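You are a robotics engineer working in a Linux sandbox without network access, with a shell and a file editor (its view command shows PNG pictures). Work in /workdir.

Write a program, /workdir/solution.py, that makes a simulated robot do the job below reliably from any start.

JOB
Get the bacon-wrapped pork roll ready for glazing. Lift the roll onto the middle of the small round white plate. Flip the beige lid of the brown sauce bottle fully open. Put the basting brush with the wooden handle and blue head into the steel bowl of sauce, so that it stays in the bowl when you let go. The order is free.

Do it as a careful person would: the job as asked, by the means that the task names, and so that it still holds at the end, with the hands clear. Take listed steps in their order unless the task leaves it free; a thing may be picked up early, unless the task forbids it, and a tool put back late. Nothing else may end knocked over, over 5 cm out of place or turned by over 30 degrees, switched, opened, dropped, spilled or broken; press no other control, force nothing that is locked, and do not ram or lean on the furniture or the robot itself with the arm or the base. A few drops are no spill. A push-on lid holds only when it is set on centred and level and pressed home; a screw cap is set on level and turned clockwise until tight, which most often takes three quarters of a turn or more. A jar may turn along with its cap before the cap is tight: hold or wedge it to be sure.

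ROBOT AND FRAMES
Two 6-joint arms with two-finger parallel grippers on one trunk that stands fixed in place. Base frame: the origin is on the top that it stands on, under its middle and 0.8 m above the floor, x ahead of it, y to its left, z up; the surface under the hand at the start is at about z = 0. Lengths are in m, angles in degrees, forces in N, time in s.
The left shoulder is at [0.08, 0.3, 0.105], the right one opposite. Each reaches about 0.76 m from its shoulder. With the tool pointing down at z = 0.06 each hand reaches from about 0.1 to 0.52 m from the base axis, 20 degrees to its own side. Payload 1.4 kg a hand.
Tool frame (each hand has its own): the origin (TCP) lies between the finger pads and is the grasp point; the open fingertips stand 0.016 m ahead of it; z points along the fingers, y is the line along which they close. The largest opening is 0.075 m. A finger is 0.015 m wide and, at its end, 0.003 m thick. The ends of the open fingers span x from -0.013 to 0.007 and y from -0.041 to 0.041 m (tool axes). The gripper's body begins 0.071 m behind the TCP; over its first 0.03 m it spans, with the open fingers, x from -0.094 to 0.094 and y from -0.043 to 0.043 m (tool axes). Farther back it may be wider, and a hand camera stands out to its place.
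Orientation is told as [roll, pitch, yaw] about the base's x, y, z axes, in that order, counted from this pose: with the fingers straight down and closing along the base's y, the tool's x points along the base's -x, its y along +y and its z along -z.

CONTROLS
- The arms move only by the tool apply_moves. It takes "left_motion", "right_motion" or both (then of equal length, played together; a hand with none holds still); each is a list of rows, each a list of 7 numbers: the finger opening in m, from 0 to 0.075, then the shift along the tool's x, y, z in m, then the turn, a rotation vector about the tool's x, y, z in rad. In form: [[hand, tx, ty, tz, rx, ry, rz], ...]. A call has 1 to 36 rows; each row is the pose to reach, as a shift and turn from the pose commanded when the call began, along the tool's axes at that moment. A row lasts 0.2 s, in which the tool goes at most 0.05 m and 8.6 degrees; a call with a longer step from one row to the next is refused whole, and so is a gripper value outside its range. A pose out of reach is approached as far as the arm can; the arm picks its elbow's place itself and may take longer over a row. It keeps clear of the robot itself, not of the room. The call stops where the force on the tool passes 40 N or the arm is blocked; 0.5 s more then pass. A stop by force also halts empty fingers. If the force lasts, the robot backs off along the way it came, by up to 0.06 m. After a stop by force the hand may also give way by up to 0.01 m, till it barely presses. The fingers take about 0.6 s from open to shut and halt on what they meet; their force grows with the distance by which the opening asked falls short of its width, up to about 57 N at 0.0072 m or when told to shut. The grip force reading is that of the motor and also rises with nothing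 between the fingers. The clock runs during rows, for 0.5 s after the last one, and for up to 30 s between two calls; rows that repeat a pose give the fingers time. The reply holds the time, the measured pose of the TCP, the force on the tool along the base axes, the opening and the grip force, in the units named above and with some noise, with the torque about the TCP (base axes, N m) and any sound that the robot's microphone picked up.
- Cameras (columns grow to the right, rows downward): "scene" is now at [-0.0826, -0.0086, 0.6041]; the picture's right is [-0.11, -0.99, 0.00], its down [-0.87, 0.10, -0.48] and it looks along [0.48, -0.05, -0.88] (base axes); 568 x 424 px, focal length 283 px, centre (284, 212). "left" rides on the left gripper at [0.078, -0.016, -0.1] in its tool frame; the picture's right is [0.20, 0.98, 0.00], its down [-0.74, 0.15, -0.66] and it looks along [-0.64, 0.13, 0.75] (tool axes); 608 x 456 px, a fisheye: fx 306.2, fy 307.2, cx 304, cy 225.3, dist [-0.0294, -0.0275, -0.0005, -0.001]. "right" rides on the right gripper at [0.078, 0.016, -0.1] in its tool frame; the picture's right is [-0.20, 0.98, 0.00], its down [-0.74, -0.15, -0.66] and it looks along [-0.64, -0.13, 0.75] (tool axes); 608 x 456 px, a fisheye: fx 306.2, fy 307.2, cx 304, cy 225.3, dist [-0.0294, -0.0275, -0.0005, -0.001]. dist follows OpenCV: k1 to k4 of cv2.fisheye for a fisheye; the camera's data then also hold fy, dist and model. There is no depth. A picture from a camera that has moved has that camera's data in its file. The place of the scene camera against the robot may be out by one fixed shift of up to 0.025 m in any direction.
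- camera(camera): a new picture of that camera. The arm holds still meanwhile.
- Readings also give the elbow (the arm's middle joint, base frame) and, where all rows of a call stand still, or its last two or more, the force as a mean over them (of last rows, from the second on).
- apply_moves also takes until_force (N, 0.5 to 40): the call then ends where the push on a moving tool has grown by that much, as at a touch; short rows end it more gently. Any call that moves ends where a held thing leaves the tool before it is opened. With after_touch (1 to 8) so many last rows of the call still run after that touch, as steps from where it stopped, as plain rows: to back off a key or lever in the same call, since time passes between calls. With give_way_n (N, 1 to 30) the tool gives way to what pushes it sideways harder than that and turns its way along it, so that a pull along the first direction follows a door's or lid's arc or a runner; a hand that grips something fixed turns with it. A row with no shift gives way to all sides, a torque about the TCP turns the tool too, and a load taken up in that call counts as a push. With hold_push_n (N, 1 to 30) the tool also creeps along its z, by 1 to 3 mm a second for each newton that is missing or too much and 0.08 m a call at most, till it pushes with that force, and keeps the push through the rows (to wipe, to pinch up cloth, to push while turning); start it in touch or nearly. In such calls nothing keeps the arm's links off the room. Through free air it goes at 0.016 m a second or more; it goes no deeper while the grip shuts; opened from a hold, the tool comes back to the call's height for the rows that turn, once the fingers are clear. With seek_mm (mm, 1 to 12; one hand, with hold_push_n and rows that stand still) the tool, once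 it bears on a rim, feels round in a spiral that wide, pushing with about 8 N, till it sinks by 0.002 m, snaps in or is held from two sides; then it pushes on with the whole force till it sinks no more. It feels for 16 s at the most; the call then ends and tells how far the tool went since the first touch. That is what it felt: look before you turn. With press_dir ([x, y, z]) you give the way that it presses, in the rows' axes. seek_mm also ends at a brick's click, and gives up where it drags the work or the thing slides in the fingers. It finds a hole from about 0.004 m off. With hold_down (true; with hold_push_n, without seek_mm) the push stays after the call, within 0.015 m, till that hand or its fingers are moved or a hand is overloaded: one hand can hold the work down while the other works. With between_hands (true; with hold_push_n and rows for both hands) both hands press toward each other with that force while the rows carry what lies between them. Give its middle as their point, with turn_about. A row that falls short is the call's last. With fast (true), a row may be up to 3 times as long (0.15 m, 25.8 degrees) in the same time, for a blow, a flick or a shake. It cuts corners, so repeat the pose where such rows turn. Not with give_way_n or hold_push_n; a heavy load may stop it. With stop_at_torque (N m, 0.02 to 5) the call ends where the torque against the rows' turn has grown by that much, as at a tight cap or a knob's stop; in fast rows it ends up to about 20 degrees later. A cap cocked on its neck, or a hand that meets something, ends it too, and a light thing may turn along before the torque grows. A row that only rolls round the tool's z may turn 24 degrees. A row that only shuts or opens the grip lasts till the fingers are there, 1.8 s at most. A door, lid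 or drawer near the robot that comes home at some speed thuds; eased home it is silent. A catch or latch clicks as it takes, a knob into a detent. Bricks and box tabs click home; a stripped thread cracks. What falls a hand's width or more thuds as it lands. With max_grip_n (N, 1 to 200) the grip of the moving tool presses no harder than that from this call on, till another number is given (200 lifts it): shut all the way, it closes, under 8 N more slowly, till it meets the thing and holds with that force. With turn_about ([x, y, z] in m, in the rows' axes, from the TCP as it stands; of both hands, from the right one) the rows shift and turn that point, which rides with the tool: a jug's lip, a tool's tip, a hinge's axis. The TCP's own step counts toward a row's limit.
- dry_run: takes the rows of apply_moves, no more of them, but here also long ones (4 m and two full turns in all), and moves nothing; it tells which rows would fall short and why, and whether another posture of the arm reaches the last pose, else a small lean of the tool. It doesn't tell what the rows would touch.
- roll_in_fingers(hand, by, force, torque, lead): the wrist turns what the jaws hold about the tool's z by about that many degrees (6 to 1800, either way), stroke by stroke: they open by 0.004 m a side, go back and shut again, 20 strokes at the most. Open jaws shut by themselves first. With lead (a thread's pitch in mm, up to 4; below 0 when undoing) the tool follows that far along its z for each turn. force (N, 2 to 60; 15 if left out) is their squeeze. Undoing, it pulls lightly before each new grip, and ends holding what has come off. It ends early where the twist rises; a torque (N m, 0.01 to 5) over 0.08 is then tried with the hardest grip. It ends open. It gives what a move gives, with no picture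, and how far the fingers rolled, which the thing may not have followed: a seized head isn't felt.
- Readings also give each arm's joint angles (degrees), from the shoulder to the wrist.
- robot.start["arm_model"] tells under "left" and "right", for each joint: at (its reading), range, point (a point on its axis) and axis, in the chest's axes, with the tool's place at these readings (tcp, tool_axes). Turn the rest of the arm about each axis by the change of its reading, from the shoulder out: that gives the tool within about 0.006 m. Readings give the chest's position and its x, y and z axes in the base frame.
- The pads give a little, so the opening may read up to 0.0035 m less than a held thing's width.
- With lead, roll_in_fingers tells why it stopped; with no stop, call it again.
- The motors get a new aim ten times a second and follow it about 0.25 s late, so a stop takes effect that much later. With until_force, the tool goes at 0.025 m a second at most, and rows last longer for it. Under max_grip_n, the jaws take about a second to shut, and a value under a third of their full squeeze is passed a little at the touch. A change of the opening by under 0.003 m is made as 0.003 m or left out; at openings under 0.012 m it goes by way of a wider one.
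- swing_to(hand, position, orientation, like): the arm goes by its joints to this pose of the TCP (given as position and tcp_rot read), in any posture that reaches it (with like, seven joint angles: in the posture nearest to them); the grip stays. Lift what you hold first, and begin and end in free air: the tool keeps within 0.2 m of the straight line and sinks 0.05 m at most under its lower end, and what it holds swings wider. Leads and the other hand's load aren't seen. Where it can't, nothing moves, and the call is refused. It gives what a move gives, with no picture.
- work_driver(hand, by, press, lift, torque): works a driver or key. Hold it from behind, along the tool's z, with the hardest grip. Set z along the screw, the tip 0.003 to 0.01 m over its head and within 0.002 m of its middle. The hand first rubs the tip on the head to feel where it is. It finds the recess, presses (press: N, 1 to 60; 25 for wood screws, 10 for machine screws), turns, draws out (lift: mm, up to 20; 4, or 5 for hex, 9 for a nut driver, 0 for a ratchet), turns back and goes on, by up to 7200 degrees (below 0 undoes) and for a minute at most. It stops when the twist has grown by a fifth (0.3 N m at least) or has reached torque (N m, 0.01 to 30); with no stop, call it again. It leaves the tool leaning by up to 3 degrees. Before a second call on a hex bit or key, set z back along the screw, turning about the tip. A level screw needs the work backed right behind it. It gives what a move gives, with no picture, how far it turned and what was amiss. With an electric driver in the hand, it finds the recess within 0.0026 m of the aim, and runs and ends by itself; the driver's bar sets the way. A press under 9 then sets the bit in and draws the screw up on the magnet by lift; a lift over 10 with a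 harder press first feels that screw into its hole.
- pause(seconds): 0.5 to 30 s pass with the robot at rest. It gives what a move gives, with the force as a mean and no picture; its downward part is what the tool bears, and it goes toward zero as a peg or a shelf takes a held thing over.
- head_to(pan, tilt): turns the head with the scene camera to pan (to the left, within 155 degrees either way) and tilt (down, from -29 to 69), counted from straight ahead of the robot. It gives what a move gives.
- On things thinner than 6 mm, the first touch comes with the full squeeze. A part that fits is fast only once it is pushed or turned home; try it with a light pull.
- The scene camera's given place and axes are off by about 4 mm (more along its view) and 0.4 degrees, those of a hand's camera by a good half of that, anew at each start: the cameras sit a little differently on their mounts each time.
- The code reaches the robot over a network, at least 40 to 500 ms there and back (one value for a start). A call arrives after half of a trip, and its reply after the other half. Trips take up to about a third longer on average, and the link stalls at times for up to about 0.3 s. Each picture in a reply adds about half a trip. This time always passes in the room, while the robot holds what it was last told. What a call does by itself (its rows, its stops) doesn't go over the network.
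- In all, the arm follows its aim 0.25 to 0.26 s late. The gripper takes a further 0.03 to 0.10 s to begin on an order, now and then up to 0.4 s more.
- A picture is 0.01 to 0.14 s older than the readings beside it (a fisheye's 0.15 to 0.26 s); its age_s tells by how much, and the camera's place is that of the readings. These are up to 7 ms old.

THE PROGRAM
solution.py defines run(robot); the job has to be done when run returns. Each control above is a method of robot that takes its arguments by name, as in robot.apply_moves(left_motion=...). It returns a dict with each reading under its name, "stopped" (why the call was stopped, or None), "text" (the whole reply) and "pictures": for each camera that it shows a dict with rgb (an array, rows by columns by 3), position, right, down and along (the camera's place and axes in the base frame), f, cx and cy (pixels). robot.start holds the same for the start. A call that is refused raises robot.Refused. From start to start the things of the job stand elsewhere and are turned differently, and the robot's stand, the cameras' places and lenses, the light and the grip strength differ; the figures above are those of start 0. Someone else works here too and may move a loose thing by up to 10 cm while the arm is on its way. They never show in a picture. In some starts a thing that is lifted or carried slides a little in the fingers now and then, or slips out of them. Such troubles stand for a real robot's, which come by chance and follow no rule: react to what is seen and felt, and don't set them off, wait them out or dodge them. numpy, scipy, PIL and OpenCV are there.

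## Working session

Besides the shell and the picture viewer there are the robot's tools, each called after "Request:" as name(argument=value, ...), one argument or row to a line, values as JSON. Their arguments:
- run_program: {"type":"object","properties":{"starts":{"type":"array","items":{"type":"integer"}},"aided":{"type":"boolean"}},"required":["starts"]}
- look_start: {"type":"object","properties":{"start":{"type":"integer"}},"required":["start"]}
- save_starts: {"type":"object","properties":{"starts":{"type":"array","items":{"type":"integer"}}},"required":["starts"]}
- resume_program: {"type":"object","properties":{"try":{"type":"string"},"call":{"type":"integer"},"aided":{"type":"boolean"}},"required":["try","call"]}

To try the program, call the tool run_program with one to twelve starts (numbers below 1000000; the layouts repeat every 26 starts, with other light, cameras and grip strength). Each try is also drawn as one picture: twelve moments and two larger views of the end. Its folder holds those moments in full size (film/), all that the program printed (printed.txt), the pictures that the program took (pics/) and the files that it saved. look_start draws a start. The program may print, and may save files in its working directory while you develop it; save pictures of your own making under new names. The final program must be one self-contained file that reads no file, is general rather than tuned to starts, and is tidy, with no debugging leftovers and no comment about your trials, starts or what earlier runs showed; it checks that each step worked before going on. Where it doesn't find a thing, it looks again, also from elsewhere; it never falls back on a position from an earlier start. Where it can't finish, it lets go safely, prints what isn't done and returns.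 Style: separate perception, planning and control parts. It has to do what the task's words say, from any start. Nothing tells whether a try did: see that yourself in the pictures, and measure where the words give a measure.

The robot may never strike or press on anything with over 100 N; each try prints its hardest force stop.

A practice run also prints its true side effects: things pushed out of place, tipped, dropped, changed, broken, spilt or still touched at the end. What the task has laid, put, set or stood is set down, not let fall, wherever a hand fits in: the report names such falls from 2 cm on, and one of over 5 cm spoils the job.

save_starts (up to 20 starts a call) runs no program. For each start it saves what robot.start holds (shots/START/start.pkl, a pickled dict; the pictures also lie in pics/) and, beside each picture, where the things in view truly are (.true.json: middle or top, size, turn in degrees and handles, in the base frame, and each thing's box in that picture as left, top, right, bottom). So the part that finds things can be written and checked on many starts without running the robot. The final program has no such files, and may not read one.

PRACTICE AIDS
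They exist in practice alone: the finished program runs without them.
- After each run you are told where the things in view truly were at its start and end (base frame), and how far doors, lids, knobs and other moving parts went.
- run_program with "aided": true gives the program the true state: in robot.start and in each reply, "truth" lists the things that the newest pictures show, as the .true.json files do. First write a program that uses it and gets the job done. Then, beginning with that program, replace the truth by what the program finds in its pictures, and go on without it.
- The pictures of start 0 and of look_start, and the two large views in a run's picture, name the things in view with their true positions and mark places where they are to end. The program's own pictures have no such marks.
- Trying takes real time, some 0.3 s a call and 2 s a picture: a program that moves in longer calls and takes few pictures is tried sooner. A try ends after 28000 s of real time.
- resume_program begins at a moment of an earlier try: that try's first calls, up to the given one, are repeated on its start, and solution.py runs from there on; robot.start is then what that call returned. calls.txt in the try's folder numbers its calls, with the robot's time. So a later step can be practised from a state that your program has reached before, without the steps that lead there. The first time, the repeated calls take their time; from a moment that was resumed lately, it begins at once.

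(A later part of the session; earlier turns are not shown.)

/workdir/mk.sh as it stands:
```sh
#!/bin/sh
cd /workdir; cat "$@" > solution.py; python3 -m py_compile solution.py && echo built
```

Request:
resume_program(
  try="033_start83",
  call=82,
)

```text
start 83: the program ran to its end; ended at 549 s after 204 calls; force stops 0; side effects: none; picture: runs/034_start83/film.png
truly, at the start (base frame, m): bacon-wrapped pork roll middle [0.438, 0.234, 0.043]; side plate top [0.38, -0.07, 0.006], turned -90.0 degrees; sauce flip lid middle [0.239, 0.05, 0.191], turned to -0.0 degrees (shut 0.0, open 150.0); pastry brush middle [0.251, -0.221, 0.022], turned -92.0 degrees; steel sauce bowl middle [0.44, -0.235, 0.026], turned -90.0 degrees; clear zip bag middle [0.466, 0.237, 0.02], its own corners [[0.355, 0.385, 0.02], [0.329, 0.113, 0.02], [0.578, 0.089, 0.02], [0.604, 0.361, 0.02]], 100% lying open; slab of sliced bacon middle [0.354, 0.424, 0.026]; black sifter cap middle [0.542, 0.398, 0.145], turned -90.0 degrees; ham slice middle [0.487, -0.387, 0.003], its own corners [[0.437, -0.337, 0.003], [0.437, -0.437, 0.003], [0.537, -0.437, 0.003], [0.537, -0.337, 0.003]], 100% lying open; barbecue rub shaker middle [0.542, 0.398, 0.086], turned -90.0 degrees; pounded pork cutlet middle [0.376, -0.436, 0.007]; bacon wrapper middle [0.346, 0.448, 0.018], its own corners [[0.187, 0.49, 0.023], [0.229, 0.318, 0.0], [0.525, 0.415, 0.02], [0.382, 0.546, 0.07]], 99% lying open; white prep tray middle [0.485, -0.44, 0.008], turned -90.0 degrees; tongs middle [0.268, -0.436, 0.015], turned -90.0 degrees; bamboo cutting board middle [0.59, 0.237, 0.01], turned -92.0 degrees; Swiss cheese slice middle [0.487, -0.495, 0.003], its own corners [[0.442, -0.45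, 0.003], [0.442, -0.54, 0.003], [0.532, -0.54, 0.003], [0.532, -0.45, 0.003]], 100% lying open
truly, at the end (base frame, m): bacon-wrapped pork roll middle [0.386, -0.069, 0.029]; side plate top [0.38, -0.07, 0.006], turned -90.0 degrees; sauce flip lid middle [0.282, 0.049, 0.195], turned to 150.0 degrees (shut 0.0, open 150.0); pastry brush middle [0.441, -0.182, 0.055], turned -90.0 degrees; steel sauce bowl middle [0.44, -0.235, 0.026], turned -90.0 degrees; tongs middle [0.258, -0.436, 0.015], turned -85.0 degrees; slab of sliced bacon middle [0.354, 0.424, 0.026]; bacon wrapper middle [0.346, 0.448, 0.018], its own corners [[0.187, 0.49, 0.023], [0.229, 0.318, 0.0], [0.525, 0.415, 0.02], [0.382, 0.546, 0.07]], 99% lying open; shaker flap middle [0.539, 0.392, 0.167], turned to 62.0 degrees (shut 0.0, open 130.0); pounded pork cutlet middle [0.376, -0.436, 0.007]; black sifter cap middle [0.542, 0.398, 0.145], turned -90.0 degrees; barbecue sauce bottle middle [0.24, 0.05, 0.093], turned -91.0 degrees; clear zip bag middle [0.465, 0.236, 0.02], its own corners [[0.356, 0.386, 0.02], [0.327, 0.113, 0.02], [0.575, 0.087, 0.02], [0.604, 0.36, 0.02]], 100% lying open; barbecue rub shaker middle [0.542, 0.398, 0.086], turned -90.0 degrees; ham slice middle [0.487, -0.387, 0.003], its own corners [[0.437, -0.337, 0.003], [0.437, -0.437, 0.003], [0.537, -0.437, 0.003], [0.537, -0.337, 0.003]], 100% lying open; white prep tray middle [0.485, -0.44, 0.008], turned -90.0 degrees
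truly, parts that move: sauce flip lid turns from 0 (shut) to 150 (open) degrees: -0 at the start, -0 to 150 on the way, 150 at the end; shaker flap turns from 0 (shut) to 130 (open) degrees: 62 at the start, 62 to 62 on the way, 62 at the end
Brush into the bowl: no hand can take the brush to the free place.
Brush into the bowl: the right arm was stopped: stopped in row 3 (right hand): the held thing left the tool; the commanded pose is now the measured one.
All three steps are done.
```

```bash
cd /workdir && grep -n "" runs/034_start83/log.txt | sed -n 28,130p | cut -c1-190
```

```text
28:   detect brush v16 scene [  0.1581  -0.2699  -0.0053 289.4289  -0.1788] 1.0
29:   set_clutter 60
30:#34 r t233 cpu19.0 go<inspect n8 aim [ 0.364 -0.104  0.103] err [-0.6  0.2  0.3] F [-1.9, -1.0, -0.7] w 0.0751 
31:   detect roll v18 right [  0.3787  -0.0654   0.025  164.3952] 0.72
32:   observe roll True [  0.3787  -0.0654   0.025  164.3952]
33:   plan_grasp right (180, 75, 0) 0.075
34:#40 r t238 cpu0.9 go<approach n10 aim [ 0.361 -0.061  0.094] err [-0.9  2.7  0.6] F [-3.1, -4.7, -2.3] w 0.0751 
35:   detect roll v19 right [  0.3777  -0.0675   0.0352 160.4011] 0.82
36:   observe roll True [  0.38    -0.0695   0.0278 162.8846]
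37:#42 r t240 cpu0.3 pick_up<carry n1 aim [ 0.366 -0.065  0.082] err [-1.8  1.8  1.1] F [0.0, 0.3, 0.7] w 0.0751 
38:#43 r t243 cpu0.0 feel<pick_up n11 aim [ 0.38  -0.069  0.029] err [-1.3  0.5  1.7] F [-0.5, 0.8, 1.6] w 0.0751 
39:#44 r t247 cpu0.0 shut<pick_up n1 aim [ 0.38  -0.069  0.029] err [-1.6  0.4  0.6] F [-0.4, -0.7, 0.1] w 0.0525 
40:#45 r t248 cpu0.0 pick_up<carry n2 aim [ 0.38  -0.069  0.059] err [-2.1  0.5 -2.8] F [0.4, -0.4, -3.1] w 0.0496 
41:   load v20 [-1.2  0.   2. ] change [0. 0. 0.] 0.0 [  0.3795  -0.0695   0.0544 162.7977]
42:   plan_drop 170
43:#48 r t250 cpu0.5 go<set_down n2 aim [ 0.393 -0.088  0.075] err [-0.8  0.4 -3. ] F [-0.7, 0.0, -4.8] w 0.0493 
44:   load v22 [-1.2  0.   2. ] change [0. 0. 0.] 0.0 [  0.3942  -0.0884   0.0704 169.7631]
45:   detect plate v22 right [ 0.3819 -0.0698  0.0183] 1.0
46:   observe plate True [ 0.3819 -0.0698  0.0183]
47:#50 r t253 cpu0.1 set_down<carry n4 aim [ 0.38  -0.07   0.047] err [-3.2  0.   2. ] F [1.3, -0.9, -0.9] w 0.0493 
48:   load v23 [-1.2  0.   2. ] change [0. 0. 0.] 0.0 [  0.3787  -0.0698   0.0473 170.2518]
49:#52 r t254 cpu0.1 settle<set_down n1 aim [ 0.383 -0.07   0.045] err [-4.1 -0.4  0.6] F [-3.6, -2.2, -2.9] w 0.0493 
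50:#53 r t255 cpu0.0 settle<set_down n1 aim [ 0.384 -0.069  0.046] err [-3.3  0.1  0.5] F [-2.7, -2.3, -2.6] w 0.0493 
51:#54 r t257 cpu0.0 feel<set_down n5 aim [ 0.382 -0.069  0.032] err [0. 0. 0.] F [-1.0, -1.1, -0.9] w 0.0496 stopped in row 5 (right hand): the force on the tool changed by as much as was a
52:#55 r t259 cpu0.0 open<set_down n1 aim [ 0.382 -0.069  0.032] err [ 0.  -0.5 -0.6] F [-1.9, -1.0, -1.6] w 0.0751 
53:#56 r t261 cpu0.0 back_out<set_down n5 aim [ 0.368 -0.067  0.09 ] err [-0.4  1.2 -2.6] F [0.2, -0.3, -0.2] w 0.0751 
54:   detect roll v24 right [  0.3812  -0.0673   0.0358 168.0582] 0.82
55:   observe roll True [  0.3812  -0.0673   0.0358 168.0582]
56:#58 r t266 cpu1.3 go<inspect n11 aim [ 0.342 -0.128  0.089] err [ 0.6 -0.3 -0.5] F [0.0, -0.4, 0.0] w 0.0751 
57:   detect plate v25 right [ 0.3818 -0.068   0.0179] 0.74
58:   observe plate True [ 0.3814 -0.069   0.0185]
59:   detect roll v25 right [ 0.3944 -0.0529  0.0215 -2.9348] 0.69
60:   observe roll True [  0.3891  -0.0614   0.0248 182.0524]
61:   verify True 0.0108
62:#60 r t269 cpu0.4 go<withdraw n8 aim [ 0.27 -0.32  0.26] err [ 3.1 -1.   0.5] F [0.4, 0.9, -1.3] w 0.0751 
63:#62 r t274 cpu0.8 go<inspect n12 aim [ 0.21  -0.245  0.105] err [-1.3 -1.1  0.7] F [0.8, -0.8, 0.8] w 0.0751 
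64:   detect brush v27 right [  0.1548  -0.2674   0.0081 289.5569   0.6409] 1.0
65:   observe brush True [  0.1548  -0.2674   0.0081 289.5569   0.6409]
66:TROUBLE no hand can take the brush to the bowl
67:#64 r t284 cpu4.3 go<inspect n25 aim [ 0.236 -0.239  0.105] err [ 1.1 -0.5  1.1] F [-2.8, -1.1, -1.8] w 0.0751 
68:   detect brush v28 right [  0.1522  -0.2687   0.0092 289.5052   0.1998] 0.99
69:   observe brush True [  0.1528  -0.2709   0.0058 290.5744   3.486 ]
70:TROUBLE no hand can take the brush to the free place
71:#77 r t301 cpu11.9 go<withdraw n8 aim [ 0.27 -0.32  0.26] err [-2.  -0.4 -0.6] F [-0.3, 0.2, -1.9] w 0.0751 
72:#79 r t306 cpu0.8 go<inspect n12 aim [ 0.21  -0.253  0.106] err [0.4 0.4 0.1] F [0.2, -0.3, 1.6] w 0.0751 
73:   detect brush v30 right [  0.1543  -0.2679   0.0073 289.4373   0.3516] 0.99
74:   observe brush True [  0.1532  -0.2695   0.0043 290.3268   2.6986]
75:TROUBLE no hand can take the brush to the bowl
76:#81 r t311 cpu4.1 go<inspect n1 aim [ 0.21  -0.251  0.104] err [ 0.6 -0.6  0.6] F [-0.3, -0.2, -0.1] w 0.0751 
77:   detect brush v31 right [  0.1547  -0.2677   0.0079 289.5728   0.5107] 1.0
78:   observe brush True [  0.1541  -0.2689   0.0059 289.6614   0.7965]
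79:   plan_grasp right (0, 105, -14, -0.028) 0.045
80:#94 r t328 cpu12.8 go<approach n3 aim [ 0.188 -0.307  0.082] err [ 1.4  0.  -2.1] F [-1.6, 0.8, 0.1] w 0.0449 
81:   detect brush v32 right [  0.1518  -0.269    0.0059 290.0036   1.1525] 0.99
82:   observe brush True [  0.1534  -0.27     0.0067 290.9335   3.9875]
83:#96 r t331 cpu0.7 pick_up<carry n1 aim [ 0.182 -0.302  0.071] err [ 0.2  0.4 -0.8] F [1.4, -0.5, 0.0] w 0.0449 
84:#97 r t334 cpu0.0 feel<pick_up n10 aim [ 0.169 -0.298  0.027] err [-0.2  0.6  1.3] F [-0.4, 0.6, 2.1] w 0.0449 
85:#98 r t335 cpu0.0 feel<touch_down n5 aim [ 0.167 -0.296  0.022] err [0. 0. 0.] F [-1.3, 0.4, 0.9] w 0.0449 stopped in row 3 (right hand): the force on the tool changed by as much as was a
86:#99 r t336 cpu0.0 touch_down<pick_up n1 aim [ 0.167 -0.296  0.024] err [ 1.  -0.1 -0.8] F [-0.3, -0.5, -1.5] w 0.0449 
87:#100 r t338 cpu0.0 open<touch_down n1 aim [ 0.167 -0.296  0.024] err [ 1.4  0.1 -0.8] F [1.5, -2.3, -1.0] w 0.027 
88:#101 r t339 cpu0.0 feel<touch_down n2 aim [ 0.167 -0.295  0.021] err [0. 0. 0.] F [0.1, 0.6, -1.5] w 0.027 stopped in row 3 (right hand): the force on the tool changed by as much as was a
89:#102 r t340 cpu0.0 touch_down<pick_up n1 aim [ 0.167 -0.295  0.022] err [ 1.1 -0.4 -0.3] F [0.3, -0.8, -2.0] w 0.027 
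90:#103 r t343 cpu0.0 shut<pick_up n1 aim [ 0.167 -0.295  0.022] err [ 0.8 -0.4  0.8] F [-0.4, 0.3, 1.7] w 0.0215 
91:#104 r t344 cpu0.0 pick_up<carry n3 aim [ 0.167 -0.298  0.047] err [0. 0. 0.] F [1.4, -0.6, 0.9] w 0.0 stopped in row 3 (right hand): the held thing left the tool; the commanded pose is n
92:TROUBLE the right arm was stopped: stopped in row 3 (right hand): the held thing left the tool; the commanded pose is now the measured one
93:#105 r t346 cpu0.0 open<withdraw n1 aim [ 0.167 -0.298  0.047] err [-0.1 -0.   0. ] F [-0.4, -0.1, -1.0] w 0.0261 
94:#106 r t348 cpu0.0 back_out<withdraw n4 aim [ 0.184 -0.303  0.105] err [ 0.4  0.1 -0.4] F [-0.8, 0.3, -1.4] w 0.0261 
95:#107 r t351 cpu0.0 go<withdraw n12 aim [ 0.27 -0.32  0.26] err [-1.9 -0.9 -0.2] F [1.1, 1.5, 1.6] w 0.0261 
96:#109 r t355 cpu0.8 go<inspect n7 aim [ 0.192 -0.237  0.109] err [ 0.2 -0.3  1.7] F [1.4, 0.0, 1.2] w 0.0261 
97:   detect brush v34 right [  0.1511  -0.2713   0.0077 -70.0185   0.6624] 0.99
98:   observe brush True [  0.1511  -0.2713   0.0077 -70.0185   0.6624]
99:TROUBLE no hand can take the brush to the bowl
100:#111 r t362 cpu4.2 go<inspect n11 aim [ 0.233 -0.245  0.104] err [ 0.3 -0.6  0.1] F [-0.6, -1.2, 0.3] w 0.0261 
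101:   detect brush v35 right [  0.1479  -0.2716   0.0054 -69.6376   1.0855] 0.96
102:   observe brush True [  0.1493  -0.2698   0.0106 -69.4058  -0.0792]
103:   plan_grasp right (0, 105, -7, -0.028) 0.03
104:#114 r t377 cpu11.0 go<approach n12 aim [ 0.175 -0.312  0.087] err [-0.4  0.4 -0.7] F [-1.1, 1.0, -0.3] w 0.0299 
105:   detect brush v36 right [  0.1483  -0.2699   0.0085 -69.7697   0.1702] 0.98
106:   observe brush True [  0.148   -0.271    0.0062 -69.6109   0.9509]
107:#116 r t380 cpu0.7 pick_up<carry n2 aim [ 0.17  -0.309  0.069] err [ 1.1  1.7 -0.1] F [1.5, -1.3, 0.4] w 0.0299 
108:#117 r t383 cpu0.0 feel<pick_up n10 aim [ 0.162 -0.301  0.025] err [-0.7  1.   0.1] F [-0.4, -0.8, 0.4] w 0.0299 
109:#118 r t384 cpu0.0 feel<touch_down n5 aim [ 0.16  -0.298  0.022] err [0. 0. 0.] F [-0.2, -0.6, -1.7] w 0.0299 stopped in row 3 (right hand): the force on the tool changed by as much as w
110:#119 r t385 cpu0.0 touch_down<pick_up n1 aim [ 0.16  -0.298  0.023] err [ 1.6 -1.2 -0.7] F [0.4, 0.5, -1.2] w 0.0299 
111:#120 r t387 cpu0.0 open<touch_down n1 aim [ 0.16  -0.298  0.023] err [ 1.6 -1.9 -1.1] F [1.4, -0.8, -0.9] w 0.027 
112:#121 r t388 cpu0.0 feel<touch_down n2 aim [ 0.162 -0.298  0.021] err [0. 0. 0.] F [-0.5, 0.2, -1.2] w 0.027 stopped in row 3 (right hand): the force on the tool changed by as much as was
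113:#122 r t389 cpu0.0 touch_down<pick_up n1 aim [ 0.162 -0.298  0.022] err [ 0.9 -0.4 -0.1] F [0.0, 0.2, -1.2] w 0.027 
114:#123 r t391 cpu0.0 shut<pick_up n1 aim [ 0.162 -0.298  0.022] err [ 1.  -0.5  0.4] F [0.0, -0.1, -0.5] w 0.0232 
115:#124 r t393 cpu0.0 pick_up<carry n3 aim [ 0.159 -0.298  0.056] err [ 1.7 -0.4 -1.8] F [0.2, 0.8, -1.4] w 0.0232 
116:   load v37 [26.1  0.2 22.4] change [ 0.1  0.2 -1.7] 0.9 [  0.1484  -0.2703   0.0392 -69.3864   0.5463]
117:   plan_drop 290
118:#127 r t396 cpu0.5 go<set_down n7 aim [ 0.251 -0.272  0.07 ] err [-0.7 -2.3 -0.9] F [-2.6, 0.3, -0.6] w 0.0232 
119:   load v39 [25.7  0.3 23. ] change [-0.4  0.1  0.6] 0.1 [  0.24    -0.246    0.0531 -69.5915   0.5309]
120:#129 r t398 cpu0.1 set_down<carry n4 aim [ 0.263 -0.258  0.041] err [ 1.2 -1.5 -0.2] F [1.7, -1.2, -0.2] w 0.0232 
121:   load v40 [26.5  0.4 21.7] change [ 0.8  0.1 -1.3] 0.7 [  0.2538  -0.2305   0.026  -70.0293  -0.0287]
122:#131 r t400 cpu0.1 settle<set_down n1 aim [ 0.261 -0.257  0.04 ] err [ 1.2 -2.1 -0.6] F [1.1, -1.4, 0.0] w 0.0232 
123:#132 r t402 cpu0.0 feel<set_down n7 aim [ 0.262 -0.257  0.023] err [0. 0. 0.] F [-1.7, 0.3, -1.7] w 0.0235 stopped in row 6 (right hand): the force on the tool changed by as much as was 
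124:#133 r t403 cpu0.0 open<set_down n1 aim [ 0.262 -0.257  0.023] err [ 0.1 -0.4  0. ] F [-1.1, 0.6, 0.4] w 0.0493 
125:#134 r t405 cpu0.0 back_out<set_down n5 aim [ 0.267 -0.271  0.081] err [1.1 1.1 0.3] F [-1.7, 1.5, -1.0] w 0.0493 
126:#135 r t409 cpu0.1 go<withdraw n12 aim [ 0.27 -0.32  0.26] err [-1.7 -0.4  0.6] F [0.1, 0.7, -0.7] w 0.0493 
127:#136 r t412 cpu0.8 go<inspect n9 aim [ 0.228 -0.271  0.095] err [-1.7  1.2 -0.6] F [-0.8, -0.3, 1.8] w 0.0493 
128:   detect brush v41 right [  0.2504  -0.2285   0.006  -71.6365   1.814 ] 0.93
129:   observe brush True [  0.2504  -0.2285   0.006  -71.6365   1.814 ]
130:   plan_grasp right (180, 80, 0, 0.033) 0.045
```

View /workdir/runs/034_start83/film.png

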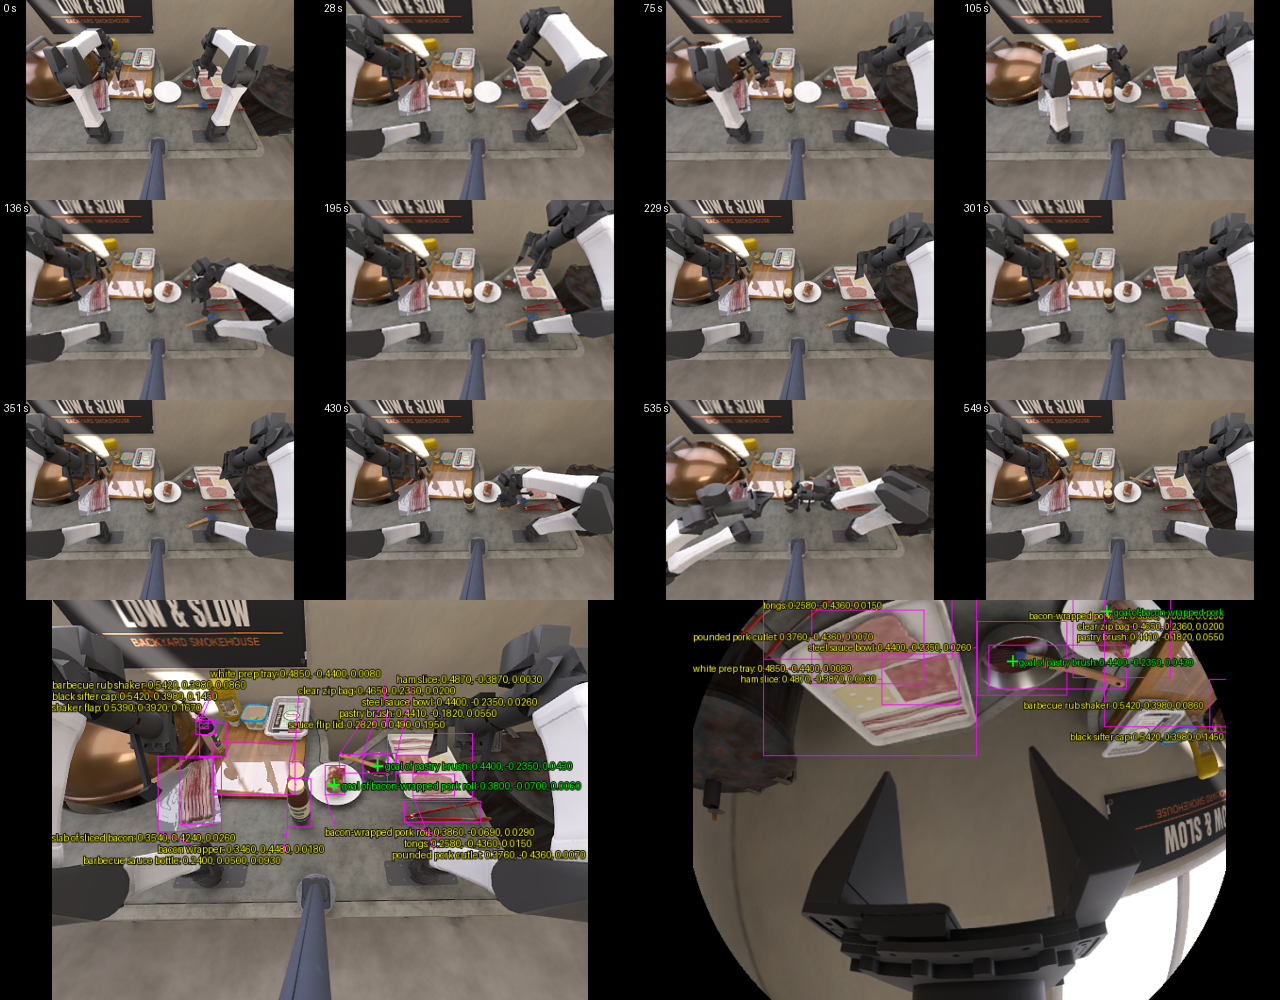

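```bash
cd /workdir && ./mk.sh src/[1-6]_*.py dev/log.py && rm -rf src_bak035 && cp -r src src_bak035
```

```text
built
```

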